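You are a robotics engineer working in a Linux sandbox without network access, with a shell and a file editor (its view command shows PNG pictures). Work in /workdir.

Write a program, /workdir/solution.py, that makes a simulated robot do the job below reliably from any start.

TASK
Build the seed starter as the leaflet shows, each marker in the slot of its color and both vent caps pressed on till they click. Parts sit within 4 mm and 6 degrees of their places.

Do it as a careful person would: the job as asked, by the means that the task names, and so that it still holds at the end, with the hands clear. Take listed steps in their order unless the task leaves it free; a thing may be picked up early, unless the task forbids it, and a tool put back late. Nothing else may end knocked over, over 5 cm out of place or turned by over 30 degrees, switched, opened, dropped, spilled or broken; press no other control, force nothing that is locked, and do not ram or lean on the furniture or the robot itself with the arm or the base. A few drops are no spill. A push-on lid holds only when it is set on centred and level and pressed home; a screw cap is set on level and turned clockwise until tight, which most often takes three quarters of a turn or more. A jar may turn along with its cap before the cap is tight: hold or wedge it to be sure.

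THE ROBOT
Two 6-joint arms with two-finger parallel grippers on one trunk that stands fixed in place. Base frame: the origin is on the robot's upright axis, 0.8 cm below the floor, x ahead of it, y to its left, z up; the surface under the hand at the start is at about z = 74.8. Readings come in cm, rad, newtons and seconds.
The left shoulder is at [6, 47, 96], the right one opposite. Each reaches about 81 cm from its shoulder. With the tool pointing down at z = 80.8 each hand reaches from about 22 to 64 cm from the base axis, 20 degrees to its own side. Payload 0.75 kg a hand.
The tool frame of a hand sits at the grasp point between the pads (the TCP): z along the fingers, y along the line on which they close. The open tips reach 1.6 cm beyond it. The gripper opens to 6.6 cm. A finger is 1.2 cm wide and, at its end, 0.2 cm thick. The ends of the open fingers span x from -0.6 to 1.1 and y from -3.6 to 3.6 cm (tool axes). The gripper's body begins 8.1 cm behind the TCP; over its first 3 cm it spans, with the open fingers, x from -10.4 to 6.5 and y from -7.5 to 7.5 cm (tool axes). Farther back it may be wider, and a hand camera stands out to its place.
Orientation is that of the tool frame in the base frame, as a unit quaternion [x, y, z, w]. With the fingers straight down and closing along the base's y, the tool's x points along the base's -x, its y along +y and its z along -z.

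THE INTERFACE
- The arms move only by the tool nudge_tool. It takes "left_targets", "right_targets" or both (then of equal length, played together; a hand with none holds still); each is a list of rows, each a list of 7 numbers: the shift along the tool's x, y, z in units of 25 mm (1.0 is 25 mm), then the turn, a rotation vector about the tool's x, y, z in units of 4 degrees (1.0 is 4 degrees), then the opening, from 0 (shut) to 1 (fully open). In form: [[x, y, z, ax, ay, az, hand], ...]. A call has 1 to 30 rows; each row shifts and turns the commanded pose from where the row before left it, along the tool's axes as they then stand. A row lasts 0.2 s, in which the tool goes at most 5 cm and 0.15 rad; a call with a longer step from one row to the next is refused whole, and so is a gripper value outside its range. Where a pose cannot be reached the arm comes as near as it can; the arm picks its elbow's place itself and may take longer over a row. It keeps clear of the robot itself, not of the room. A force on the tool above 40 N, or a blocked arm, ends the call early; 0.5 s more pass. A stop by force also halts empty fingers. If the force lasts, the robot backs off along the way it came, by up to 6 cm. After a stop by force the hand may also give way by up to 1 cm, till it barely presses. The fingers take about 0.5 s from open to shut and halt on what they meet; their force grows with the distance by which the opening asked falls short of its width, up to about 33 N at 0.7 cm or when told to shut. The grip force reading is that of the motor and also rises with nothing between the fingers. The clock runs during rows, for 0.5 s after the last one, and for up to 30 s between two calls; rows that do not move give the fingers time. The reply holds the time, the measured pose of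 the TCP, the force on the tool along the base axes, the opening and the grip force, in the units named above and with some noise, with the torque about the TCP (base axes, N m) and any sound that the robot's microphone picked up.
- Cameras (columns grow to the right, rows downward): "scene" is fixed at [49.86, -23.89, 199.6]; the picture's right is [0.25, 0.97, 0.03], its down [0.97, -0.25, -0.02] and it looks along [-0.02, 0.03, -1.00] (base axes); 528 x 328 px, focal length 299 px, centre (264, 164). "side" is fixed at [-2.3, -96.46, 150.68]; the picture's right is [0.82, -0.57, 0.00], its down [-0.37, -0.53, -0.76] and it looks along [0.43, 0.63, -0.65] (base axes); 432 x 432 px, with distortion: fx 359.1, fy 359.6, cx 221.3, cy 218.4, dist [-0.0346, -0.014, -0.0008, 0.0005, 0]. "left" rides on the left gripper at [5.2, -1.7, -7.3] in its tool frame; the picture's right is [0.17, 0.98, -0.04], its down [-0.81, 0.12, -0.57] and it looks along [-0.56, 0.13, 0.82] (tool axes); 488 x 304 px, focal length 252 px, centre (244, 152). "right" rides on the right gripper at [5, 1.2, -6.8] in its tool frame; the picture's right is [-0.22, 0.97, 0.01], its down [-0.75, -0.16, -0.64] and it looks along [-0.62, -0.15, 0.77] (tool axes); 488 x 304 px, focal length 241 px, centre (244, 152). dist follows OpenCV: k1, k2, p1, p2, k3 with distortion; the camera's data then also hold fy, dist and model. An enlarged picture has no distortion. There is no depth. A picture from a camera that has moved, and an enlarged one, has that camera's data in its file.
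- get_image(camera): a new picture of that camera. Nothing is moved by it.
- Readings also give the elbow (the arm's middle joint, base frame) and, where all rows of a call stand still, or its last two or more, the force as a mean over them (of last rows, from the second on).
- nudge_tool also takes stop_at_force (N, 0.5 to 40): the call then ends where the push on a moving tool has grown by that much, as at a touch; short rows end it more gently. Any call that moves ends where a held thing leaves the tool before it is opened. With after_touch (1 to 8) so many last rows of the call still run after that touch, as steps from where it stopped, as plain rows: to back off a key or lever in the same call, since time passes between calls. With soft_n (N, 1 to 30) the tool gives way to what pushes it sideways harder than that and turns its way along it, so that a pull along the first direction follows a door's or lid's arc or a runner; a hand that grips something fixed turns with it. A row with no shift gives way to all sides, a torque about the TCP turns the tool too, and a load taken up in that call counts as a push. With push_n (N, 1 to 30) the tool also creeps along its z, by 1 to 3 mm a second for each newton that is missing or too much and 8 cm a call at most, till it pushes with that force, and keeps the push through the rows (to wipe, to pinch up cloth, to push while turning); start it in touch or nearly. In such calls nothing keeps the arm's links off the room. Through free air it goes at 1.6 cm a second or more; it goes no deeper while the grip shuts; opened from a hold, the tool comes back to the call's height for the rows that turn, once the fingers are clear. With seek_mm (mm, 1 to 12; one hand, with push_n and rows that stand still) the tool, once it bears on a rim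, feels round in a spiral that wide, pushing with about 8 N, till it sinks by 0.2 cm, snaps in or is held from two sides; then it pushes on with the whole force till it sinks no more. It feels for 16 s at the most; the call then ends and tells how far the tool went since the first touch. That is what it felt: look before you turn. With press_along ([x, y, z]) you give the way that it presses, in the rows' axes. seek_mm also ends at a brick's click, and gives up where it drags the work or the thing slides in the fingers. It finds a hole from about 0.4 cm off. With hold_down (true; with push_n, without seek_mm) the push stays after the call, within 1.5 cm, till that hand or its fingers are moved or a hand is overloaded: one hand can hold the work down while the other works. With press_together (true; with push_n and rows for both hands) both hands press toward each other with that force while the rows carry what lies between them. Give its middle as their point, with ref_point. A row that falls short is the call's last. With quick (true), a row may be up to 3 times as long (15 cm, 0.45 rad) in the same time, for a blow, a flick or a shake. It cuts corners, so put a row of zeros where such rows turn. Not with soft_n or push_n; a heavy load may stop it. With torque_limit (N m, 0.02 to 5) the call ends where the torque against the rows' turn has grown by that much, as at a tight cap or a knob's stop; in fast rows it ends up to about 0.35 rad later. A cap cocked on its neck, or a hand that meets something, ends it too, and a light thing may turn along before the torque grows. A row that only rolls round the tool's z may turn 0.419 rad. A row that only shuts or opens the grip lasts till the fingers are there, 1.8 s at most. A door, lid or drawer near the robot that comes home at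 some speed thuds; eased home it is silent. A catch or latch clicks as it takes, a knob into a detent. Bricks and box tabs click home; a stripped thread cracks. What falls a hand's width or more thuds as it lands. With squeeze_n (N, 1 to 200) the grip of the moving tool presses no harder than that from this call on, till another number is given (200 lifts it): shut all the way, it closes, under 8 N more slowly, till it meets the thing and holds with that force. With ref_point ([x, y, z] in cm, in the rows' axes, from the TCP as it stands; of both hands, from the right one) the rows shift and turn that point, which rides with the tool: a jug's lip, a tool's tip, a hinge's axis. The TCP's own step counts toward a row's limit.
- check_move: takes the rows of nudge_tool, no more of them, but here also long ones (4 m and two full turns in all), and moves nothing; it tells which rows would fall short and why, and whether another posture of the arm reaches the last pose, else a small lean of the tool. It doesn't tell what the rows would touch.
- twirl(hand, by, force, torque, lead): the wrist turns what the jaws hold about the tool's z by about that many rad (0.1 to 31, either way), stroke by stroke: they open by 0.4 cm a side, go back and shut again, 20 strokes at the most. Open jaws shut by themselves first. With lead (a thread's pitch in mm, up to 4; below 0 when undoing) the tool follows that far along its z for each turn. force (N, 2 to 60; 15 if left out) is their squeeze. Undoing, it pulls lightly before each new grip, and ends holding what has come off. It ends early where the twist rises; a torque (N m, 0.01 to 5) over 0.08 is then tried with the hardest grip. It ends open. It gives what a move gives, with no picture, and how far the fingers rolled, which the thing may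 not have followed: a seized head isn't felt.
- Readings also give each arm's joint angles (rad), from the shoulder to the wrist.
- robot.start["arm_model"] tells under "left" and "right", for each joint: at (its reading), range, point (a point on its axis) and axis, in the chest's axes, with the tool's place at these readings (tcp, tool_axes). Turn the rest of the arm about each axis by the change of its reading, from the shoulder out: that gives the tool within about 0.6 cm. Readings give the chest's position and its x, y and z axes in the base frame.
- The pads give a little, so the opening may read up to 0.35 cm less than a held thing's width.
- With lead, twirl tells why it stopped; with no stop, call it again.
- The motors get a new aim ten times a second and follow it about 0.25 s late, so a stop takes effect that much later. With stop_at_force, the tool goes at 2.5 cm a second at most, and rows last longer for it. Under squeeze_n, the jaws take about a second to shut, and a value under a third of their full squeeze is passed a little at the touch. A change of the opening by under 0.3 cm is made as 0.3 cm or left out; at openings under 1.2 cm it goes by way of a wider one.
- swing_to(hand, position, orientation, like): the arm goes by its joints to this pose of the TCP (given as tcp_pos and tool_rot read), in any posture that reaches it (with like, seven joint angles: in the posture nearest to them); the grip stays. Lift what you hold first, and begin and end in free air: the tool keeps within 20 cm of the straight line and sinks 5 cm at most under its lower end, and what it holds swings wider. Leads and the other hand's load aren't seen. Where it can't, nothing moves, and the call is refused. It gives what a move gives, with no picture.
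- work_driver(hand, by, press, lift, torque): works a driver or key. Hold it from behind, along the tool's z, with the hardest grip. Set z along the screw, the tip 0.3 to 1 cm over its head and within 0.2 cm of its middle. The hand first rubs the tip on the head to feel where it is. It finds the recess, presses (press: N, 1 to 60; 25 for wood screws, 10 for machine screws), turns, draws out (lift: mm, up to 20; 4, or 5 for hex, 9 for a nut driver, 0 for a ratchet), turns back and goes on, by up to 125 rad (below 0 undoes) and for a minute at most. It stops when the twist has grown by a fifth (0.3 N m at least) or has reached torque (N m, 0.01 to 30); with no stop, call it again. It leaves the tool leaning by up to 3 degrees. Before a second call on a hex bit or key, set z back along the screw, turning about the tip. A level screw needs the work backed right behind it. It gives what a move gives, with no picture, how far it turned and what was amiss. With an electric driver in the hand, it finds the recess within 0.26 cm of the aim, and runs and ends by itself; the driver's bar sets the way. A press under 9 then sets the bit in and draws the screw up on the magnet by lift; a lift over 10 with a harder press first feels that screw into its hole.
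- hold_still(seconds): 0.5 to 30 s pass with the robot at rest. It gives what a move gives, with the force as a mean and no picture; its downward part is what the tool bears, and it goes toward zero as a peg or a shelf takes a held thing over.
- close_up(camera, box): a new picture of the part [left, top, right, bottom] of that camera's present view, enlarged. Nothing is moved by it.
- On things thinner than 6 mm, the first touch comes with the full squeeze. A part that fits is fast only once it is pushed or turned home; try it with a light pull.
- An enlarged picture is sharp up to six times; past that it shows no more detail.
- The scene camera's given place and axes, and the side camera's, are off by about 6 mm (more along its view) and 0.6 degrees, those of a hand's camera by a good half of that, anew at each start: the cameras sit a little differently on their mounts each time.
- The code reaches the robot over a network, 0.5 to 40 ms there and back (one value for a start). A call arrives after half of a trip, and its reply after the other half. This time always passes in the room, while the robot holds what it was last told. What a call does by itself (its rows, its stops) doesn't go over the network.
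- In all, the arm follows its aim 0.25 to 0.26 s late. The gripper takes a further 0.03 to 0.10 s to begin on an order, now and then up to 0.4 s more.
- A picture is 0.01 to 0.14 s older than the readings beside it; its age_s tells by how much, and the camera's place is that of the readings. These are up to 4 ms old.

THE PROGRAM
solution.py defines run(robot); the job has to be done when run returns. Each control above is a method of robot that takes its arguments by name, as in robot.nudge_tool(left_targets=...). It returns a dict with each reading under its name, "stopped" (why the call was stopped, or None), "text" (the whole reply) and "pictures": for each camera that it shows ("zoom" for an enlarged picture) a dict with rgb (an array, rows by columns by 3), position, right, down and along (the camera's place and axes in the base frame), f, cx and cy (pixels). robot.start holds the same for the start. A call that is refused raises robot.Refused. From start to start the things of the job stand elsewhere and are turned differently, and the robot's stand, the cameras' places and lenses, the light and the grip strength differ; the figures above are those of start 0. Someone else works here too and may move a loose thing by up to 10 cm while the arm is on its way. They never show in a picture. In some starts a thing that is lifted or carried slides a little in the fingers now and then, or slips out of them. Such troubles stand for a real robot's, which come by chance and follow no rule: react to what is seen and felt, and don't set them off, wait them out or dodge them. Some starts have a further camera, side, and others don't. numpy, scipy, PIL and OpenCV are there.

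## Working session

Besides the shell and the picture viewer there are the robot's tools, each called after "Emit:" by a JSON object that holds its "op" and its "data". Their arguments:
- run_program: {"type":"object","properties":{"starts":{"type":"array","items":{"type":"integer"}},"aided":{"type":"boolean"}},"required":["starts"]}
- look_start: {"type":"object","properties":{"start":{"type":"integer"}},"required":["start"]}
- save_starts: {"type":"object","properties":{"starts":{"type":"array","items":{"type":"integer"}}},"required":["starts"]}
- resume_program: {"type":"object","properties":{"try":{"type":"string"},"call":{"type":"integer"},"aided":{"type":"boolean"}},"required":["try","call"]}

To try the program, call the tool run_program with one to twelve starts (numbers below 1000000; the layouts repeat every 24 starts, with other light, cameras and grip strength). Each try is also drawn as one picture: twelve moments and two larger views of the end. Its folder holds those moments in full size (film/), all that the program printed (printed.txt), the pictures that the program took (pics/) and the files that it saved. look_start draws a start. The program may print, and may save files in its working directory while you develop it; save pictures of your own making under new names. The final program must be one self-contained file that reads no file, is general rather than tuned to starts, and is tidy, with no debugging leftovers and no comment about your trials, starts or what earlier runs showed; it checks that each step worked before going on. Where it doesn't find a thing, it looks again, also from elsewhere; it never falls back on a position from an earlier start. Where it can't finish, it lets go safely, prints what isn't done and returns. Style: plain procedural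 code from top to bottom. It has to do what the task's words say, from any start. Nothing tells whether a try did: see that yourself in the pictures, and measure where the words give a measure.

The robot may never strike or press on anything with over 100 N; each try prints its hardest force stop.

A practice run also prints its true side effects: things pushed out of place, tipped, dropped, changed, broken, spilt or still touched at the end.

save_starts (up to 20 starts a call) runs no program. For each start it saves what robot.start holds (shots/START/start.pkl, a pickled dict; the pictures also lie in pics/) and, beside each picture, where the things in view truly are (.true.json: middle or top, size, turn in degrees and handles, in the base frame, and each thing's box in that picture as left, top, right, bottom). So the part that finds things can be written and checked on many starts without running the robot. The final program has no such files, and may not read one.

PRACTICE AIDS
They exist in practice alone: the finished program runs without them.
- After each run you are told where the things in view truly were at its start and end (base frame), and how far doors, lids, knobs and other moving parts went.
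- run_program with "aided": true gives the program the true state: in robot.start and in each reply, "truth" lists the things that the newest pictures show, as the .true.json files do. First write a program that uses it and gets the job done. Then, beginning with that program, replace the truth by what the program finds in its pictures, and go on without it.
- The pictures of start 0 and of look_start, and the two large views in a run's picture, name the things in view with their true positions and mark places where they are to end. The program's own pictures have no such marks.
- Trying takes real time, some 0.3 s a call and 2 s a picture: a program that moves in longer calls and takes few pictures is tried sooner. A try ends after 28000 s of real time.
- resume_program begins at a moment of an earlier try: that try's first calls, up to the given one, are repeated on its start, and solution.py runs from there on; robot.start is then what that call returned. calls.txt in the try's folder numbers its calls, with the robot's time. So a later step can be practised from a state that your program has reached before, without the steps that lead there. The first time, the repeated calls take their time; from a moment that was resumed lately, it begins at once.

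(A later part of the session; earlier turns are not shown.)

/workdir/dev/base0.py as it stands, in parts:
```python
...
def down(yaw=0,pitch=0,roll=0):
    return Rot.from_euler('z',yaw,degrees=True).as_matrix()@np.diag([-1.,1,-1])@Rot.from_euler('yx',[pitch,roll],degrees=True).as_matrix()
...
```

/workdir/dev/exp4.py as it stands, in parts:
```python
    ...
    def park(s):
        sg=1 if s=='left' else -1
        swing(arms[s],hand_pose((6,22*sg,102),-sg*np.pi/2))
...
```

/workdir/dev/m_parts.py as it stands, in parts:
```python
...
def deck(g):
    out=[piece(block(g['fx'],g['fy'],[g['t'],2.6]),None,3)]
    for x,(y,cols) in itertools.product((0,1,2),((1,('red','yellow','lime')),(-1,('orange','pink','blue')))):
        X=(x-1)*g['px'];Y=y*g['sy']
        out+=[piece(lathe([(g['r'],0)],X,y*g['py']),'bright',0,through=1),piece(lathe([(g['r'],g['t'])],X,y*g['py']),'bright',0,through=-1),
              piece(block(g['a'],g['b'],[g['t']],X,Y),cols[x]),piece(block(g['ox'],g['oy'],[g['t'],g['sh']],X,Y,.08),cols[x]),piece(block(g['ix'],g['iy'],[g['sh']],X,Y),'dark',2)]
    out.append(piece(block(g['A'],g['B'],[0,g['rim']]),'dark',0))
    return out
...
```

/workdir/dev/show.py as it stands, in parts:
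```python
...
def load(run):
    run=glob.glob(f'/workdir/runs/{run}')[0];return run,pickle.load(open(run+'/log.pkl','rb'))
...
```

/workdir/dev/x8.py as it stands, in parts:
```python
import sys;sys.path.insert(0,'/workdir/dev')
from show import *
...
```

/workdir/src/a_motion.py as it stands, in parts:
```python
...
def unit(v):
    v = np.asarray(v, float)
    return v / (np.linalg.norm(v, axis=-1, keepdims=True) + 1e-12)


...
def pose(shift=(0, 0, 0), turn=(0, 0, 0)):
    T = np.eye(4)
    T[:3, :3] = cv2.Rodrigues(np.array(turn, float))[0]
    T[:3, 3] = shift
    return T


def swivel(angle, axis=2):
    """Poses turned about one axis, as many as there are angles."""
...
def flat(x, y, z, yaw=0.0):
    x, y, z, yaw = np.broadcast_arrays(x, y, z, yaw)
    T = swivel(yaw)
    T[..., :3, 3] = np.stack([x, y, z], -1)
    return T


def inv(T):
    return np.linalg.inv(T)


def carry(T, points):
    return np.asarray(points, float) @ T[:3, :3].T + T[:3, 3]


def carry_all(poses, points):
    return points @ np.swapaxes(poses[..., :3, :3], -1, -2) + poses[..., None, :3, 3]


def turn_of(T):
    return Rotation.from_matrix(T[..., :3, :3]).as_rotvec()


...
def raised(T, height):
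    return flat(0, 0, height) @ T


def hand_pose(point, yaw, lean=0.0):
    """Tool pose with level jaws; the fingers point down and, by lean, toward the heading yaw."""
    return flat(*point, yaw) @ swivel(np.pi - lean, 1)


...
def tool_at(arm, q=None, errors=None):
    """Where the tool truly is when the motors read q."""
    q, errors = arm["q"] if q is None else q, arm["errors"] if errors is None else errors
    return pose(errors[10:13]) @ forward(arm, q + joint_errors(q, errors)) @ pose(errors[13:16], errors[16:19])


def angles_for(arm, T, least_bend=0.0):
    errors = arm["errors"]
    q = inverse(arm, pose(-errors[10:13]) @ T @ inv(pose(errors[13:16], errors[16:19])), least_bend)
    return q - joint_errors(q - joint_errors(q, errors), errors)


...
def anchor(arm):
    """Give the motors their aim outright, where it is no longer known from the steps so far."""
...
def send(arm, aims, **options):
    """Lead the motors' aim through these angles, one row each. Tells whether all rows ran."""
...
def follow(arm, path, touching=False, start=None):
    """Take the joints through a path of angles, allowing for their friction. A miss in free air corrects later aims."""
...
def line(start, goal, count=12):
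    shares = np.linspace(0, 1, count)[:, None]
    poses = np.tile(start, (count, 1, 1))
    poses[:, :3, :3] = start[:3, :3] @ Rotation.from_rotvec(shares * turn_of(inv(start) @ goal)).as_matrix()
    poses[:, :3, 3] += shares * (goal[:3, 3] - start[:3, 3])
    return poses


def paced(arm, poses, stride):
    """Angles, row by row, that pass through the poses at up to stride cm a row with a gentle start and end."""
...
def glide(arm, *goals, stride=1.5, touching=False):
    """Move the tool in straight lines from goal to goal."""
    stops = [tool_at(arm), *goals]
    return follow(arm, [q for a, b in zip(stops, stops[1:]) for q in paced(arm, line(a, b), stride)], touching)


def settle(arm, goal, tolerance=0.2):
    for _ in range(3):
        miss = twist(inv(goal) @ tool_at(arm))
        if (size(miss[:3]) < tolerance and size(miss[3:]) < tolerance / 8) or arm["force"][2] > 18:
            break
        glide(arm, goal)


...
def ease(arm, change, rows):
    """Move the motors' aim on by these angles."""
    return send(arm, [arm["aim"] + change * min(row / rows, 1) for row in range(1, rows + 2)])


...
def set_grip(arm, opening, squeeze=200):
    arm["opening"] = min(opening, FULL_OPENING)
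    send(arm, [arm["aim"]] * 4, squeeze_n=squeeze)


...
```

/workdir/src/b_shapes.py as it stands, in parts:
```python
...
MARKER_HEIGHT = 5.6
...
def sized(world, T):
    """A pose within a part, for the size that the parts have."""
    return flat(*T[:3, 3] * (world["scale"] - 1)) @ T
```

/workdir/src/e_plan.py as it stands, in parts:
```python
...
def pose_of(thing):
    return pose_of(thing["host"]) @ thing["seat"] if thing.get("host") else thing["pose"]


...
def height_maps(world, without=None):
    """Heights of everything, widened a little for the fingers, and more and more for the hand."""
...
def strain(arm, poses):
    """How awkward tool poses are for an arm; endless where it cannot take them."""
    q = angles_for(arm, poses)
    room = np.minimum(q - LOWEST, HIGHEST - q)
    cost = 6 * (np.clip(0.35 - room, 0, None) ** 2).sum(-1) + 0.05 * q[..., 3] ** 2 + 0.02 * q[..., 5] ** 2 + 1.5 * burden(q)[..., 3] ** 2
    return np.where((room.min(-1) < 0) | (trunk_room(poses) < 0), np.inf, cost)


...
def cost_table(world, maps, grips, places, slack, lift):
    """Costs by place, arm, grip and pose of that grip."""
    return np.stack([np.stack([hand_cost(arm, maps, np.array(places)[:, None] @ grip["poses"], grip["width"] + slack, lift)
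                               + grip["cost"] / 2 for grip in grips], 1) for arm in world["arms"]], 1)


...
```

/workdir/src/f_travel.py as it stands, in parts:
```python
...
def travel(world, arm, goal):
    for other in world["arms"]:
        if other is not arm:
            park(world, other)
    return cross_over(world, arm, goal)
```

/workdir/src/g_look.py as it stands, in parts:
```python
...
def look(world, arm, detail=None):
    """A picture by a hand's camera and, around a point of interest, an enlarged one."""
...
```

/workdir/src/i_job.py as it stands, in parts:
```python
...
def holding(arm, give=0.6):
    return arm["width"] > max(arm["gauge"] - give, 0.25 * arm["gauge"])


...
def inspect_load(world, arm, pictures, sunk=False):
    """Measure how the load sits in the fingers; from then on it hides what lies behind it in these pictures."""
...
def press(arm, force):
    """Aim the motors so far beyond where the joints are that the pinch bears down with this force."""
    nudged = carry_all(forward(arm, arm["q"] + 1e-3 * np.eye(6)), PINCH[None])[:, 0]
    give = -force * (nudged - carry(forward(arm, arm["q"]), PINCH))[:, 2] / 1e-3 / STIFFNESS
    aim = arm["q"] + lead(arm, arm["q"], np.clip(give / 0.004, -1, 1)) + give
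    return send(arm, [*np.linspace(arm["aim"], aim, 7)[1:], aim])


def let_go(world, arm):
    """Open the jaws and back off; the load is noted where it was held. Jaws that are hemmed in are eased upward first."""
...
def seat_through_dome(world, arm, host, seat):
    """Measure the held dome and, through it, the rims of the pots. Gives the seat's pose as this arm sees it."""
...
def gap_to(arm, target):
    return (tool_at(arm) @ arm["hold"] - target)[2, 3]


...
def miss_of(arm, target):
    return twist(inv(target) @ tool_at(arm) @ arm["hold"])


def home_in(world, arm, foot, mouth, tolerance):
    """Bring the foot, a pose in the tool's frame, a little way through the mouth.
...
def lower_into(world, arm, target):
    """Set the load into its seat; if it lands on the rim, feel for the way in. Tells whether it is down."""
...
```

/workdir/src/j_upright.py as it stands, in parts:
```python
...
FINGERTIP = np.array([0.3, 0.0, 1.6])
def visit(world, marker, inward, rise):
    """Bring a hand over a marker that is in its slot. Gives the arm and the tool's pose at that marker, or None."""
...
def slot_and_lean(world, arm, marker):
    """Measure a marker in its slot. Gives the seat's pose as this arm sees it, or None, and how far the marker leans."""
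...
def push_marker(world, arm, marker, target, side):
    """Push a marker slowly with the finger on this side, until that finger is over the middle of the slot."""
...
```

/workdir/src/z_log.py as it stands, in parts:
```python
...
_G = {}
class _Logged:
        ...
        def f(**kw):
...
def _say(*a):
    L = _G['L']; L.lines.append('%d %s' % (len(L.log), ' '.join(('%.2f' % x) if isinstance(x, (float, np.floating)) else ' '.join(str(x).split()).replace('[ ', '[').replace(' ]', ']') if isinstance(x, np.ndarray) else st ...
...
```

```bash
cd /workdir && cp -r src bak/src14 && ./ed <<'E'
ed('a', ('def sway(', 'def jaw_width'), '''def sink(arm, depth, change=0):
    """Lower the hand a little in one swing, the smoothest motion that the arm has; the angles change by so much besides."""
    tool = tool_at(arm)
    arm["aim"] = arm["aim"] + angles_for(arm, raised(tool, -depth)) - angles_for(arm, tool) + change
    anchor(arm)


def sway(arm, point, step, turn=0.0):
    """The change of angles by which the wrist alone moves a point of the hand by a small level step and turns it about the upright."""
    tool, turned = tool_at(arm), tool_at(arm, arm["q"] + 1e-3 * np.eye(6)[3:])
    slopes = np.c_[(carry_all(turned, point[None])[:, 0] - carry(tool, point))[:, :2], 12 * turn_of(turned @ inv(tool))[:, 2]] / 1e-3
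    return np.r_[0, 0, 0, np.linalg.lstsq(slopes.T, np.r_[step[:2], 12 * turn], rcond=0.1)[0]]


''')
ed('i', ('def thread_in(', 'def lookout'), '''def slant_of(miss):
    """How far the corners of a large part lie above and below its middle."""
    return abs(miss[3:5]) @ [8.5, 12]


def thread_in(world, arm, host, seat, target, leeway):
    """Lower the dome step by step, and give up before it would graze the rim of the deck. Tells whether it has got inside that rim."""
    expected = np.inf
    for step in range(50):
        if step % 3 == 2 or gap_to(arm, target) < 3:
            target = seat_through_dome(world, arm, host, seat)
        miss = miss_of(arm, target)
        gap, off = miss[2], max(0.7 * abs(miss[0]), abs(miss[1]) + 10 * abs(miss[5]))
        if gap < 1.3: _say('   lean step', (100 * miss[[0, 1, 5, 3, 4, 2]] * [1, 1, 12, 8.5, 12, 1]).round().astype(int))
        if gap + slant_of(miss) < 0.55 or not holding(arm):
            return True
        if gap > expected + 0.5 + (gap > 1.1) or (0.76 < gap < 1.05 and off > leeway):
            break
        depth, trim = 0.5 if gap > 2.4 else 0.25 if gap > 1.6 else 0.13, 0
        if gap > 2.4:
            trim = 0.6 * (angles_for(arm, raised(target, gap) @ inv(arm["hold"])) - arm["q"])
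        elif gap > 1.05 and off > 0.06:
            trim = -0.5 * sway(arm, arm["hold"][:3, 3], target[:3, :2] @ miss[:2], miss[5])
        sink(arm, depth, trim)
        expected = min(expected, gap) - depth
    return False


def ease_into(world, arm, host, seat, target):
    """Set the dome down round the markers without jolting the deck; the last bit is done in a light grip. Tells whether it is down."""
    if not home_in(world, arm, arm["hold"], raised(target, MARKER_HEIGHT * world["scale"] + 1.2), 0.12):
        return False
    for leeway in np.linspace(0.065, 0.12, 12):
        if thread_in(world, arm, host, seat, target, leeway):
            set_grip(arm, 0.0, 4)
            for _ in range(6):
                miss = miss_of(arm, seat_through_dome(world, arm, host, seat))
                _say('   lean step', (100 * miss[[0, 1, 5, 3, 4, 2]] * [1, 1, 12, 8.5, 12, 1]).round().astype(int))
                if miss[2] - slant_of(miss) < 0.1:
                    break
                sink(arm, 0.09)
            set_grip(arm, arm["gauge"] + 1.2)
            _say('   lean dropped', 0)
            return True
        if gap_to(arm, target) > 1.5:
            break
        _say('   lean step', 'UP]')
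        glide(arm, *(raised(target, height) @ inv(arm["hold"]) for height in (4.0, 3.4)), stride=0.6)
    return False


''')
ed('j', ('# A marker has play', 'FINGERTIP ='), '''# A marker has play in its slot. Jolted, as by the click of a cap, it slumps by about 0.11 rad; set up gently, it stays far under that.
STEADY, SLUMPED = 0.04, 0.068
''',
'''    costs = cost_table(world, height_maps(world, marker), grips, [place], 4, 3)[0]
''','''    free, cramped = cost_table(world, height_maps(world, marker), grips, [place, raised(place, 0.6)], 4, 3)
    costs = np.minimum(free, cramped + 5)
''',
'(0.9, 0.25, 0.02, 0.04)','(0.9, 0.3, 0.09, 0.1)',
'sway(arm, FINGERTIP, -side * left * target[:3, 1])','ease(arm, sway(arm, FINGERTIP, -side * left * target[:3, 1]), int(left / 0.1) + 2)',
('def straighten(', '    if attempt:'), '''def straighten(world, marker, limit):
    """Set a marker upright if it leans by more than the limit. Tells whether it had to be touched."""
    plan = visit(world, marker, 0, 0.9)
    if not plan:
        return False
    arm = plan["arm"]
    for attempt in range(8):
        target, lean = slot_and_lean(world, arm, marker)
        if abs(lean) < limit:
            break
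        settle(arm, raised(target, 0.9) @ plan["grip"], 0.3)
        push_marker(world, arm, marker, target, np.sign(lean))
''',
'''    for tries in (2, 0, 0, 0) if world["capped"] else (0,):
        if not any([straighten(world, marker, tries)''','''    for limit in [STEADY] * 4 if world["capped"] else [SLUMPED]:
        if not any([straighten(world, marker, limit)''')
E
cp dev/x3.py dev/x3_old.py; cat > dev/x3.py <<'E'
def _x(world, arm, host, seat):
    o = []; say = _say
    def s(*a):
        say(*a)
        if a[0] == '   lean step': o.append(('UP' if isinstance(a[1], str) else '%d:%d,%d,%d' % tuple(a[1][[5, 0, 1, 2]])) + _last())
    globals()['_say'] = s
    target = seat_through_dome(world, arm, host, seat); r = ease_into(world, arm, host, seat, target)
    inspect_load(world, arm, look(world, arm)); m2 = miss_of(arm, target)
    let_go(world, arm); park(world, arm)
    _say('XX', *o, r, 'D', (100 * m2[:3]).round(), _tilts(world, arm))
E
./mkh 071_124 1052 1070 ""
```

```text
(no output)
```

Emit:
{"op": "resume_program", "data": {"try": "071_start124", "call": 1070, "aided": true}}

```text
start 124: the program ran to its end; ended at 1734 s after 81 calls; force stops 0; side effects: none; picture: runs/082_start124/film.png
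truly, at the start (base frame, cm): water reservoir middle [57.5, 1.1, 76.4], turned 16.0 degrees; deck leg middle [51.9, -28.4, 77.5], turned -155.0 degrees; deck leg middle [38.4, -20.6, 77.5], turned -106.0 degrees; deck leg middle [36.9, 5.2, 77.5], turned -89.0 degrees; deck leg middle [55.6, -32.1, 77.5], turned -20.0 degrees; pot deck middle [56.6, 48.1, 76.2], turned -179.0 degrees; sown pot middle [27.8, 49.6, 78.0], turned 53.0 degrees; tomato marker middle [43.9, -23.2, 78.5], turned -73.0 degrees; sown pot middle [32.5, 15.5, 78.0], turned 167.0 degrees; squash marker middle [40.3, -11.2, 78.5], turned -73.0 degrees; sown pot middle [40.1, 34.4, 78.0], turned -162.0 degrees; basil marker middle [42.7, -19.2, 78.5], turned -73.0 degrees; sown pot middle [31.7, 34.1, 78.0], turned -58.0 degrees; carrot marker middle [41.5, -15.2, 78.5], turned -73.0 degrees; sown pot middle [52.3, 19.9, 78.0], turned -97.0 degrees; radish marker middle [46.3, -31.2, 78.5], turned -73.0 degrees
truly, at the end (base frame, cm): water reservoir middle [46.0, 5.3, 76.4], turned 59.0 degrees; deck leg middle [43.6, -5.7, 77.9], turned -148.0 degrees; deck leg middle [37.4, -2.1, 77.9], turned -111.0 degrees; deck leg middle [48.5, 16.4, 77.9], turned -3.0 degrees; deck leg middle [54.6, 12.8, 77.9], turned 85.0 degrees; pot deck middle [46.0, 5.4, 80.6], turned 59.0 degrees; sown pot middle [46.4, 13.0, 78.4], turned 49.0 degrees; tomato marker middle [36.3, 3.4, 82.6], turned -122.0 degrees; sown pot middle [49.1, 3.5, 78.4], turned 179.0 degrees; squash marker middle [39.8, 9.2, 82.6], turned -121.0 degrees; sown pot middle [43.0, 7.2, 78.4], turned -166.0 degrees; basil marker middle [43.3, 15.0, 82.6], turned 59.0 degrees; sown pot middle [39.3, 1.4, 78.4], turned -93.0 degrees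; carrot marker middle [48.5, -4.1, 82.6], turned -122.0 degrees; sown pot middle [45.6, -2.3, 78.4], turned -147.0 degrees; radish marker middle [52.1, 1.6, 82.6], turned -121.0 degrees
Not done: 1 x dome not built in
```

Emit:
{"op": "resume_program", "data": {"try": "071_start124", "call": 1070, "aided": true}}

```text
start 124: the program ran to its end; ended at 1788 s after 171 calls; force stops 0; side effects: none; picture: runs/083_start124/film.png
truly, at the start (base frame, cm): water reservoir middle [57.5, 1.1, 76.4], turned 16.0 degrees; deck leg middle [51.9, -28.4, 77.5], turned -155.0 degrees; deck leg middle [38.4, -20.6, 77.5], turned -106.0 degrees; deck leg middle [36.9, 5.2, 77.5], turned -89.0 degrees; deck leg middle [55.6, -32.1, 77.5], turned -20.0 degrees; pot deck middle [56.6, 48.1, 76.2], turned -179.0 degrees; sown pot middle [27.8, 49.6, 78.0], turned 53.0 degrees; tomato marker middle [43.9, -23.2, 78.5], turned -73.0 degrees; sown pot middle [32.5, 15.5, 78.0], turned 167.0 degrees; squash marker middle [40.3, -11.2, 78.5], turned -73.0 degrees; sown pot middle [40.1, 34.4, 78.0], turned -162.0 degrees; basil marker middle [42.7, -19.2, 78.5], turned -73.0 degrees; sown pot middle [31.7, 34.1, 78.0], turned -58.0 degrees; carrot marker middle [41.5, -15.2, 78.5], turned -73.0 degrees; sown pot middle [52.3, 19.9, 78.0], turned -97.0 degrees; radish marker middle [46.3, -31.2, 78.5], turned -73.0 degrees
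truly, at the end (base frame, cm): water reservoir middle [46.0, 5.3, 76.4], turned 59.0 degrees; deck leg middle [43.6, -5.7, 77.9], turned -148.0 degrees; deck leg middle [37.5, -2.1, 77.9], turned -111.0 degrees; deck leg middle [48.5, 16.4, 77.9], turned -3.0 degrees; deck leg middle [54.6, 12.8, 77.9], turned 85.0 degrees; pot deck middle [46.0, 5.4, 80.6], turned 59.0 degrees; sown pot middle [46.4, 13.0, 78.4], turned 49.0 degrees; tomato marker middle [36.5, 3.1, 82.6], turned -121.0 degrees; sown pot middle [49.1, 3.5, 78.4], turned 178.0 degrees; squash marker middle [39.6, 9.2, 82.6], turned -121.0 degrees; sown pot middle [43.0, 7.2, 78.4], turned -166.0 degrees; basil marker middle [43.5, 14.8, 82.6], turned 59.0 degrees; sown pot middle [39.3, 1.4, 78.4], turned -93.0 degrees; carrot marker middle [48.7, -4.1, 82.6], turned -121.0 degrees; sown pot middle [45.6, -2.3, 78.4], turned -147.0 degrees; radish marker middle [52.1, 1.7, 82.6], turned -121.0 degrees
Not done: 1 x dome not built in
```

Emit:
{"op": "resume_program", "data": {"try": "071_start124", "call": 1070, "aided": true}}

```text
start 124: the program ran to its end; ended at 1730 s after 73 calls; force stops 0; side effects: none; picture: runs/084_start124/film.png
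truly, at the start (base frame, cm): water reservoir middle [57.5, 1.1, 76.4], turned 16.0 degrees; deck leg middle [51.9, -28.4, 77.5], turned -155.0 degrees; deck leg middle [38.4, -20.6, 77.5], turned -106.0 degrees; deck leg middle [36.9, 5.2, 77.5], turned -89.0 degrees; deck leg middle [55.6, -32.1, 77.5], turned -20.0 degrees; pot deck middle [56.6, 48.1, 76.2], turned -179.0 degrees; sown pot middle [27.8, 49.6, 78.0], turned 53.0 degrees; tomato marker middle [43.9, -23.2, 78.5], turned -73.0 degrees; sown pot middle [32.5, 15.5, 78.0], turned 167.0 degrees; squash marker middle [40.3, -11.2, 78.5], turned -73.0 degrees; sown pot middle [40.1, 34.4, 78.0], turned -162.0 degrees; basil marker middle [42.7, -19.2, 78.5], turned -73.0 degrees; sown pot middle [31.7, 34.1, 78.0], turned -58.0 degrees; carrot marker middle [41.5, -15.2, 78.5], turned -73.0 degrees; sown pot middle [52.3, 19.9, 78.0], turned -97.0 degrees; radish marker middle [46.3, -31.2, 78.5], turned -73.0 degrees
truly, at the end (base frame, cm): water reservoir middle [46.0, 5.3, 76.4], turned 59.0 degrees; deck leg middle [43.6, -5.7, 77.9], turned -148.0 degrees; deck leg middle [37.4, -2.1, 77.9], turned -111.0 degrees; deck leg middle [48.4, 16.4, 77.9], turned -3.0 degrees; deck leg middle [54.6, 12.8, 77.9], turned 85.0 degrees; pot deck middle [46.0, 5.4, 80.6], turned 59.0 degrees; sown pot middle [46.4, 13.0, 78.4], turned 49.0 degrees; tomato marker middle [36.2, 3.4, 82.6], turned -121.0 degrees; sown pot middle [49.1, 3.5, 78.4], turned 179.0 degrees; squash marker middle [39.7, 9.2, 82.6], turned -121.0 degrees; sown pot middle [43.0, 7.2, 78.4], turned -166.0 degrees; basil marker middle [43.2, 15.0, 82.6], turned 59.0 degrees; sown pot middle [39.3, 1.4, 78.4], turned -93.0 degrees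; carrot marker middle [48.4, -4.0, 82.6], turned -121.0 degrees; sown pot middle [45.6, -2.3, 78.4], turned -147.0 degrees; radish marker middle [51.9, 1.8, 82.6], turned -121.0 degrees
Not done: 1 x dome not built in
```

```bash
cd /workdir && ./xx 082 083 084
```

```text
129:-6,0,0<-2320-> 118:-7,-1,-1 108:-7,-1,-1 UP 129:8,6,2<-2420-> 116:4,-7,1 97:6,0,1 92:6,2,1 79:4,-2,0 60:6,5,1 54:5,1,1 41:3,-4,1 35:-2,-2,2 35:-2,-1,2 20:-3,1,2 20:-3,2,2 12:-3,1,1<-2620-> 10:-2,0,2 True D [-5. -7. 5.] <-2620->
106:-5,8,0<-2320-> 89:-4,11,-2 UP 129:9,-1,5<-2620-> 118:9,1,5 91:11,7,6 UP 127:0,-3,3<-2626-> 113:1,-1,3 100:1,2,3 89:1,4,3 77:3,6,3<-3737-> UP 129:1,0,-6<-2636-> 114:1,-2,-7 96:-1,5,2 90:-2,7,3 UP 128:-7,0,-5 107:-6,7,-5 95:-6,11,-5 UP 116:-2,1,-1 116:-2,1,-1 103:-3,-3,-2 95:-3,-4,-1 86:-5,-4,-2 74:-6,-5,-2<-3737-> 67:-7,-2,-3<-3777-> 64:-9,-5,-3<-4888-> 61:-11,-5,-2 58:-12,-15,-1 UP 128:1,-4,4<-6600-> 119:0,0,3 103:1,2,3 85:1,7,2 75:0,2,2 58:1,7,1 52:-1,0,2 42:0,3,2 20:2,-2,4 11:5,-5,2 True D [-0. -10. 5.] <-6610->
125:6,3,3<-2320-> 117:4,-3,4 102:5,3,3 90:5,4,3 UP 125:0,11,1<-2630-> 107:-5,-2,-1 92:-2,2,0 93:-4,-4,1 80:-3,1,0 73:-4,-5,0<-3730-> 49:-3,5,1<-6666-> 21:12,17,3 21:12,16,3 22:11,10,4 14:10,7,4 True D [2. 2. 5.] <-6666->
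```

```bash
cd /workdir && cat > dev/x9.py <<'E'
import sys;sys.path.insert(0,'/workdir/dev')
from show import *
from collections import Counter
for r in sys.argv[1:]:
    run,L=load(r.replace('_','_start'));C=Counter();ex={}
    for c in L['log']:
        for x in c.get('r',{}).get('truth') or []:
            if x['name'].endswith('marker') and x['middle'][2]>81.5 and x['tilt']<9:
                C[x['tilt']]+=1;ex[x['tilt']]=x
    print(r,sorted(C.items()))
print(ex[6])
print([x for x in L['log'][-1]['r']['truth'] if x['name']=='pot deck'])
E
python3 dev/x9.py 071_124 071_125 071_128
```

```text
Traceback (most recent call last):
  File "/workdir/dev/x9.py", line 8, in <module>
    if x['name'].endswith('marker') and x['middle'][2]>81.5 and x['tilt']<9:
                                        ~^^^^^^^^^^
KeyError: 'middle'
```

```bash
cd /workdir && sed -i "s/ and x\['middle'\]\[2\]>81.5//" dev/x9.py && python3 dev/x9.py 071_124 071_125 071_128
```

```text
071_124 [(0, 1579), (1, 794), (2, 1914), (3, 4627), (4, 296), (5, 142), (6, 5185), (7, 103), (8, 15)]
071_125 [(0, 1203), (1, 995), (2, 3621), (3, 3813), (4, 326), (5, 182), (6, 545), (7, 6933), (8, 121)]
071_128 [(0, 1671), (1, 1039), (2, 3115), (3, 4364), (4, 898), (5, 141), (6, 6456), (7, 201), (8, 454)]
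{'name': 'squash marker', 'centre': [31.7, 2.2, 81.1], 'size': [2.8, 0.3, 5.3], 'yaw': -112.0, 'tilt': 6, 'foot_top_z': [78.4, 83.7]}
[{'name': 'pot deck', 'centre': [38.3, -0.4, 79.2], 'size': [23.7, 17.1, 2.5], 'yaw': 68.0, 'tilt': 0, 'foot_top_z': [77.9, 80.4]}]
```

```bash
cd /workdir && cp dev/x3.py dev/x3_ease.py && cat > dev/x3.py <<'E'
_NM = ['tomato', 'squash', 'basil', 'carrot', 'radish', 'aster']
def _st(force=False):
    tr = [c for c in _G['L'].log if c.get('r', {}).get('truth')][-1]['r']['truth']; S = ['.'] * 6
    D = [x for x in tr if x['name'] == 'pot deck']
    if not D: return '?'
    D = D[0]; y = swivel(np.radians(D['yaw']))[:2, 1]; y = y * np.sign(y @ _G['y'])
    for x in tr:
        if x['name'].endswith('marker'):
            v = (np.array(x['centre'][:2]) - D['centre'][:2]) @ y; v -= np.sign(v) * 7.18 * _G['world']['scale']
            S[_NM.index(x['name'].split()[0])] = ('0123456789XXXXXX' if v > 0 or D['tilt'] else '0abcdefghixxxxxx')[min(15, int(x['tilt']))]
    S = '<%d|%s>' % (D['tilt'], ''.join(S)); new = S != _G.get('S'); _G['S'] = S
    return S * (new or force)
_LEAN, _N, _FAR = 0.35, 6, 0.8
def _plan(world, deck, sides):
    best = []
    for arm in world['arms']:
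        for side in sides:
            spot = pose_of(deck) @ sized(world, flat(0, side * 7.4, 7.75)) @ swivel(-side * _LEAN, 0)
            for yaw in np.arange(0, 6.2, 0.26):
                for lean in (-0.3, 0, 0.3):
                    T = spot @ swivel(lean, 1) @ hand_pose((0, 0, 0), yaw) @ pose(-FINGERTIP)
                    radial = unit((spot[:3, 3] - arm['shoulder']) * [1, 1, 0])
                    best.append((max(strain(arm, T), strain(arm, raised(T, 3))) + abs(lean) - 2 * abs(radial @ pose_of(deck)[:3, 1]), arm['side'], side, T))
    c, a, side, T = min(best, key=lambda b: b[0])
    return world['arms'][a == 'right'], side, T, c
def _rock(world, arm, deck, side, T, quick):
    out = side * pose_of(deck)[:3, 1]; o = []
    glide(arm, raised(T, 0.6), stride=0.6); glide(arm, raised(T, -0.2), stride=0.3, touching=True); press(arm, _N); press(arm, _N)
    p0 = carry(tool_at(arm), FINGERTIP); aim0 = arm['aim']; o.append('z%.2f F%s' % ((p0 - carry(T, FINGERTIP))[2], arm['force'].round()) + _st(1))
    def d(): v = carry(tool_at(arm), FINGERTIP) - p0; return v @ out, v[2]
    n = 0
    while n < 10 and d()[0] < _FAR:
        ease(arm, sway(arm, FINGERTIP, 0.15 * out), 3); n += 1; o.append('%d,%d' % tuple(100 * np.array(d())) + _st())
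    if quick:
        send(arm, [angles_for(arm, raised(tool_at(arm), 3))] * 3); o.append('Q' + _st(1))
    else:
        change = (aim0 - arm['aim']) / n
        for k in range(n):
            ease(arm, change, 3); o.append('%d,%d' % tuple(100 * np.array(d())) + _st())
        glide(arm, tool_at(arm) @ pose((0, 0, -2)), stride=0.3); o.append('L' + _st(1))
    _say('XX', *o)
def _x(world, arm, host, seat):
    target = seat_through_dome(world, arm, host, seat); lower_into(world, arm, target); let_go(world, arm).update(host=host, seat=seat, number=0)
    _G['y'] = pose_of(host)[:2, 1]; park(world, arm); arm['robot'].get_image(camera='scene')
    arm, side, T, c = _plan(world, host, (1, -1)); _say('XX', arm['side'], side, c, angles_for(arm, T), _st(1))
    arm['opening'] = 0; travel(world, arm, raised(T, 2.5))
    for quick in (0, 1, 1, 0, 0, 1, 0): _rock(world, arm, host, side, T, quick)
E
./mkh 071_124 1052 1070 ""
```

```text
(no output)
```

Emit:
{"op": "resume_program", "data": {"try": "071_start124", "call": 1070, "aided": true}}

```text
start 124: the program ran to its end; ended at 1851 s after 108 calls; force stops 0; side effects: none; picture: runs/085_start124/film.png
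truly, at the start (base frame, cm): water reservoir middle [57.5, 1.1, 76.4], turned 16.0 degrees; deck leg middle [51.9, -28.4, 77.5], turned -155.0 degrees; deck leg middle [38.4, -20.6, 77.5], turned -106.0 degrees; deck leg middle [36.9, 5.2, 77.5], turned -89.0 degrees; deck leg middle [55.6, -32.1, 77.5], turned -20.0 degrees; pot deck middle [56.6, 48.1, 76.2], turned -179.0 degrees; sown pot middle [27.8, 49.6, 78.0], turned 53.0 degrees; tomato marker middle [43.9, -23.2, 78.5], turned -73.0 degrees; sown pot middle [32.5, 15.5, 78.0], turned 167.0 degrees; squash marker middle [40.3, -11.2, 78.5], turned -73.0 degrees; sown pot middle [40.1, 34.4, 78.0], turned -162.0 degrees; basil marker middle [42.7, -19.2, 78.5], turned -73.0 degrees; sown pot middle [31.7, 34.1, 78.0], turned -58.0 degrees; carrot marker middle [41.5, -15.2, 78.5], turned -73.0 degrees; sown pot middle [52.3, 19.9, 78.0], turned -97.0 degrees; radish marker middle [46.3, -31.2, 78.5], turned -73.0 degrees
truly, at the end (base frame, cm): water reservoir middle [46.2, 5.2, 76.4], turned 59.0 degrees; deck leg middle [43.8, -5.9, 77.9], turned -148.0 degrees; deck leg middle [37.6, -2.2, 77.9], turned -112.0 degrees; deck leg middle [48.6, 16.3, 77.9], turned -4.0 degrees; deck leg middle [54.8, 12.6, 77.9], turned 87.0 degrees; pot deck middle [46.2, 5.1, 80.6], turned 59.0 degrees; sown pot middle [46.6, 12.8, 78.4], turned 50.0 degrees; tomato marker middle [36.4, 3.0, 82.6], turned -121.0 degrees; sown pot middle [49.2, 3.3, 78.4], turned 172.0 degrees; squash marker middle [39.9, 8.9, 82.6], turned -121.0 degrees; sown pot middle [43.2, 7.0, 78.4], turned -166.0 degrees; basil marker middle [43.3, 14.7, 82.6], turned 59.0 degrees; sown pot middle [39.7, 1.1, 78.4], turned -94.0 degrees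; carrot marker middle [48.8, -4.2, 82.6], turned -121.0 degrees; sown pot middle [45.8, -2.4, 78.4], turned -148.0 degrees; radish marker middle [52.2, 1.6, 82.6], turned -121.0 degrees
The seed starter is built.
```

```bash
cd /workdir && ./xx 085
```

```text
left 1 -1.91 [-0.87 0.6 1.45 0.11 0.79 0.03] <0|.f0666>
z-0.02 F[-2.  0. 10.]<3|.49999> 22,-17<5|.2XXXX> 49,-34<7|.0XXXX> 49,-34<7|.1XXXX> 61,-39<8|.2XXXX> 98,-62<10|.XXXXX> 86,-59 86,-59 78,-56<9|.XXXXX> 60,-47<8|.XXXXX> 44,-35<7|.XXXXX> L<0|.66666>
z0.01 F[0. 0. 8.]<2|.99999> 26,-18<4|.XXXXX> 33,-25<5|.XXXXX> 52,-38<7|.XXXXX> 75,-52<9|.XXXXX> 92,-62 Q<0|.fffff>
z-0.05 F[-1. -0.  7.]<3|.33333> 20,-12<5|.22222> 24,-17<5|.11111> 38,-22<6|.11111> 73,-43<8|.XXXXX> 92,-53<9|.XXXXX> Q<0|.fffff>
z-0.01 F[ 2. -1.  9.]<2|.44444> 25,-14<4|.22222> 40,-22<5|.11111> 49,-25 89,-53<9|.XXXXX> 73,-51<8|.XXXXX> 69,-50 60,-44 38,-31<6|.XXXXX> L<0|.66666>
z0.01 F[-1.  0. 10.]<2|.99999> 22,-13<4|.XXXXX> 26,-14 51,-32<6|.XXXXX> 70,-44<7|.XXXXX> 89,-58<9|.XXXXX> 95,-60 90,-61 71,-52<8|.XXXXX> 36,-29<6|.XXXXX> 35,-28<5|.XXXXX> L<0|.66666>
z-0.03 F[-1.  0. 10.]<3|.99999> 7,-7<4|.XXXXX> 37,-27<6|.XXXXX> 60,-41<8|.XXXXX> 64,-45 85,-59<10|.XXXXX> Q<0|.fffff>
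z-0.02 F[-1.  1. 10.]<2|.44444> 33,-23<5|.11111> 43,-28<6|.00000> 76,-58<9|.XXXXX> 84,-60 81,-59 80,-59 48,-41<7|.XXXXX> 41,-36 L<0|.66666>
```

```bash
cd /workdir && tail -1 runs/085_start124/trace.txt && python3 - <<'E'
import pickle,numpy as np
L=pickle.load(open('/workdir/runs/085_start124/log.pkl','rb'))
print([round(c['dt'],1) for c in L['log']][20:70])
E
tail -3 runs/085_start124/calls.txt | cut -c1-200
```

```text
108 END real 535 cpu 1
[1.2, 4.3, 7.7, 7.7, 5.1, 4.6, 4.3, 5.1, 5.7, 5.3, 4.9, 4.7, 5.3, 5.0, 8.8, 1.3, 4.6, 8.0, 8.0, 5.3, 5.0, 5.0, 4.5, 4.9, 4.8, 3.8, 3.9, 7.1, 7.4, 6.6, 7.2, 7.2, 6.6, 5.2, 5.3, 4.0, 4.4, 8.2, 7.5, 5.6, 6.8, 7.3, 7.2, 4.9, 4.9, 4.7, 5.0, 7.4, 1.3, 4.4]
1176 1847.0 s nudge_tool
1177 1850.6 s nudge_tool
1178 1850.6 s close_up
```

```bash
cd /workdir && python3 - <<'E'
s=open('dev/x3.py').read()
s=s[:s.index('def _rock')].replace("def _plan(world, deck, sides):","def _plan(world, deck, sides, arms=None):").replace("for arm in world['arms']:\n        for side","for arm in arms or world['arms']:\n        for side")
s+='''
def _x(world, arm, host, seat):
    target = seat_through_dome(world, arm, host, seat); lower_into(world, arm, target); let_go(world, arm).update(host=host, seat=seat, number=0)
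    _G['y'] = pose_of(host)[:2, 1]; park(world, arm); arm['robot'].get_image(camera='scene')
    arm, side, T, c = _plan(world, host, (1, -1)); Ts = {s: _plan(world, host, (s,), [arm])[2] for s in (1, -1)}
    _say('XX', arm['side'], *[angles_for(arm, T) for T in Ts.values()], _st(1))
    arm['opening'] = 0; travel(world, arm, raised(T, 2.5)); _y(world, arm, host, side, Ts)
def _score(S): S = S.split('|')[1]; return sum(c in '5678' for c in S), sum(c in 'efgh' for c in S)
def _y(world, arm, host, side, Ts):
    depth, o = 0.15, []
    for k in range(24):
        S = _st(1); p, m = _score(S); want = side if p == m else 1 if p > m else -1
        if want != side: side = want; glide(arm, raised(tool_at(arm), 2), raised(Ts[side], 4), raised(Ts[side], 2), stride=4)
        T = Ts[side]; out = side * pose_of(host)[:3, 1]
        follow(arm, paced(arm, line(tool_at(arm), raised(T, 0.5)), 1.2) + paced(arm, line(raised(T, 0.5), raised(T, -depth)), 0.5), True)
        v = carry(tool_at(arm), FINGERTIP) - carry(T, FINGERTIP); t = _st(1)[1]
        send(arm, [angles_for(arm, raised(tool_at(arm), 2.5))]); S2 = _st(1)
        o.append('%+.2f(%d,%d)t%s' % (side * depth, 100 * v @ out, 100 * v[2], t) + S2[2:] * (S2 != S))
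        depth += 0.07 if S2 == S else -0.1 if _score(S2)[side > 0] > _score(S)[side > 0] else 0
    _say('XX', *o)
'''
open('dev/x3.py','w').write(s)
E
./mkh 071_124 1052 1070 ""
```

```text
(no output)
```

Emit:
{"op": "resume_program", "data": {"try": "071_start124", "call": 1070, "aided": true}}

```text
start 124: the program ran to its end; ended at 1781 s after 68 calls; force stops 0; side effects: none; picture: runs/086_start124/film.png
truly, at the start (base frame, cm): water reservoir middle [57.5, 1.1, 76.4], turned 16.0 degrees; deck leg middle [51.9, -28.4, 77.5], turned -155.0 degrees; deck leg middle [38.4, -20.6, 77.5], turned -106.0 degrees; deck leg middle [36.9, 5.2, 77.5], turned -89.0 degrees; deck leg middle [55.6, -32.1, 77.5], turned -20.0 degrees; pot deck middle [56.6, 48.1, 76.2], turned -179.0 degrees; sown pot middle [27.8, 49.6, 78.0], turned 53.0 degrees; tomato marker middle [43.9, -23.2, 78.5], turned -73.0 degrees; sown pot middle [32.5, 15.5, 78.0], turned 167.0 degrees; squash marker middle [40.3, -11.2, 78.5], turned -73.0 degrees; sown pot middle [40.1, 34.4, 78.0], turned -162.0 degrees; basil marker middle [42.7, -19.2, 78.5], turned -73.0 degrees; sown pot middle [31.7, 34.1, 78.0], turned -58.0 degrees; carrot marker middle [41.5, -15.2, 78.5], turned -73.0 degrees; sown pot middle [52.3, 19.9, 78.0], turned -97.0 degrees; radish marker middle [46.3, -31.2, 78.5], turned -73.0 degrees
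truly, at the end (base frame, cm): water reservoir middle [46.1, 5.3, 76.4], turned 59.0 degrees; deck leg middle [43.7, -5.8, 77.9], turned -147.0 degrees; deck leg middle [37.5, -2.1, 77.9], turned -112.0 degrees; deck leg middle [48.5, 16.3, 77.9], turned -5.0 degrees; deck leg middle [54.7, 12.6, 77.9], turned 87.0 degrees; pot deck middle [46.2, 5.2, 80.6], turned 59.0 degrees; sown pot middle [46.5, 12.8, 78.4], turned 50.0 degrees; tomato marker middle [36.3, 3.2, 82.6], turned -121.0 degrees; sown pot middle [49.2, 3.4, 78.4], turned 177.0 degrees; squash marker middle [40.2, 8.8, 82.6], turned -121.0 degrees; sown pot middle [43.1, 7.1, 78.4], turned -166.0 degrees; basil marker middle [43.3, 14.8, 82.6], turned 59.0 degrees; sown pot middle [39.6, 1.3, 78.4], turned -94.0 degrees; carrot marker middle [48.7, -4.1, 82.6], turned -121.0 degrees; sown pot middle [45.8, -2.4, 78.4], turned -148.0 degrees; radish marker middle [52.1, 1.7, 82.6], turned -121.0 degrees
The seed starter is built.
```

```bash
cd /workdir && ./xx 086
```

```text
left [-0.87 0.6 1.45 0.11 0.79 0.03] [-0.81 1.43 0. 0.16 2.15 -1.8] <0|.f6356>
+0.15(-18,20)t0|.f6666> +0.15(-21,17)t0|.g6666> +0.15(-17,20)t0|.f6666> +0.15(-19,19)t0 +0.22(-16,17)t0 +0.29(-22,18)t0 +0.36(-26,17)t0 +0.43(-30,19)t0 +0.50(-24,19)t0 +0.57(-30,16)t0 +0.64(-25,18)t0 +0.71(-31,16)t0 +0.78(-38,13)t0 +0.85(-33,14)t0 +0.92(-38,12)t0 +0.99(-34,12)t0 +1.06(-31,14)t0 +1.13(-36,13)t0 +1.20(-41,12)t0 +1.27(-36,15)t0 +1.34(-40,12)t0 +1.41(-41,13)t0 +1.48(-48,14)t0 +1.55(-45,14)t0
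```

```bash
cd /workdir && python3 - <<'E'
s=open('dev/x3.py').read()
s=s[:s.index('def _y(')]
s+='''
_DR = (0.04, 0.07, 0.1, 0.13, 0.16, 0.2, 0.24, 0.3, 0.06, 0.09, 0.12, 0.15, 0.18)
def _touch(arm, T):
    follow(arm, paced(arm, line(tool_at(arm), raised(T, 0.7)), 1.5) + paced(arm, line(raised(T, 0.7), raised(T, -0.35)), 0.6), True)
    return carry(tool_at(arm), FINGERTIP)
def _y(world, arm, host, side, Ts):
    T = Ts[side]; out = side * pose_of(host)[:3, 1]; o = []
    for drop in _DR:
        if _score(_st(1))[0] < 5:
            p0 = _touch(arm, T); press(arm, 6); a0 = arm['aim']
            for k in range(4):
                if (p0 - carry(tool_at(arm), FINGERTIP))[2] < 0.68: ease(arm, sway(arm, FINGERTIP, (0.2 if k else 0.8) * out), 3)
            t = _st(1)[1:3]; ease(arm, a0 - arm['aim'], 4); glide(arm, tool_at(arm) @ pose((0, 0, -1.8)), stride=0.3); o.append('R' + t + _st(1)[2:])
        S = _st(1); p0 = _touch(arm, T)
        for k in range(9):
            v = carry(tool_at(arm), FINGERTIP) - p0
            if -v[2] > drop - 0.02: break
            ease(arm, sway(arm, FINGERTIP, 0.12 * out), 1)
        t = _st(1)[1]; send(arm, [angles_for(arm, raised(tool_at(arm), 2.5))]); S2 = _st(1)
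        o.append('%d(%d,%d,z%d)t%s' % (k, 100 * v @ out, 100 * v[2], 100 * (p0 - carry(T, FINGERTIP))[2], t) + S2[2:] * (S2 != S))
    _say('XX', *o)
'''
open('dev/x3.py','w').write(s)
E
./mkh 071_124 1052 1070 ""
```

```text
(no output)
```

Emit:
{"op": "resume_program", "data": {"try": "071_start124", "call": 1070, "aided": true}}

```text
start 124: the program ran to its end; ended at 1831 s after 111 calls; force stops 0; side effects: none; picture: runs/087_start124/film.png
truly, at the start (base frame, cm): water reservoir middle [57.5, 1.1, 76.4], turned 16.0 degrees; deck leg middle [51.9, -28.4, 77.5], turned -155.0 degrees; deck leg middle [38.4, -20.6, 77.5], turned -106.0 degrees; deck leg middle [36.9, 5.2, 77.5], turned -89.0 degrees; deck leg middle [55.6, -32.1, 77.5], turned -20.0 degrees; pot deck middle [56.6, 48.1, 76.2], turned -179.0 degrees; sown pot middle [27.8, 49.6, 78.0], turned 53.0 degrees; tomato marker middle [43.9, -23.2, 78.5], turned -73.0 degrees; sown pot middle [32.5, 15.5, 78.0], turned 167.0 degrees; squash marker middle [40.3, -11.2, 78.5], turned -73.0 degrees; sown pot middle [40.1, 34.4, 78.0], turned -162.0 degrees; basil marker middle [42.7, -19.2, 78.5], turned -73.0 degrees; sown pot middle [31.7, 34.1, 78.0], turned -58.0 degrees; carrot marker middle [41.5, -15.2, 78.5], turned -73.0 degrees; sown pot middle [52.3, 19.9, 78.0], turned -97.0 degrees; radish marker middle [46.3, -31.2, 78.5], turned -73.0 degrees
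truly, at the end (base frame, cm): water reservoir middle [46.1, 5.3, 76.4], turned 59.0 degrees; deck leg middle [43.7, -5.8, 77.9], turned -148.0 degrees; deck leg middle [37.6, -2.2, 77.9], turned -112.0 degrees; deck leg middle [48.5, 16.3, 77.9], turned -4.0 degrees; deck leg middle [54.7, 12.7, 77.9], turned 86.0 degrees; pot deck middle [46.2, 5.2, 80.6], turned 59.0 degrees; sown pot middle [46.5, 12.9, 78.4], turned 50.0 degrees; tomato marker middle [36.8, 2.9, 82.6], turned -121.0 degrees; sown pot middle [49.2, 3.5, 78.4], turned 176.0 degrees; squash marker middle [40.2, 8.7, 82.6], turned -121.0 degrees; sown pot middle [43.1, 7.1, 78.4], turned -166.0 degrees; basil marker middle [43.7, 14.5, 82.6], turned 59.0 degrees; sown pot middle [39.6, 1.3, 78.4], turned -94.0 degrees; carrot marker middle [48.9, -4.4, 82.6], turned -121.0 degrees; sown pot middle [45.7, -2.4, 78.4], turned -148.0 degrees; radish marker middle [52.1, 1.6, 82.6], turned -121.0 degrees
The seed starter is built.
```

```bash
cd /workdir && ./xx 087
```

```text
left [-0.87 0.6 1.45 0.11 0.79 0.03] [-0.81 1.43 0. 0.16 2.15 -1.8] <0|.66666>
1(0,-2,z19)t0 2(6,-6,z18)t1 2(25,-10,z16)t2 2(24,-11,z16)t2 4(41,-17,z16)t3|.ba076> R9||.66666> 4(34,-22,z19)t3 6(62,-28,z19)t4|.fffcc> R10|.66666> 7(68,-32,z17)t4|.fffff> R9||.66666> 2(19,-12,z17)t2 1(1,-7,z18)t1 1(3,-10,z15)t2 4(39,-17,z13)t3|.ffa0c> R8||.66666> 3(37,-25,z17)t3|.cea3a>
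```

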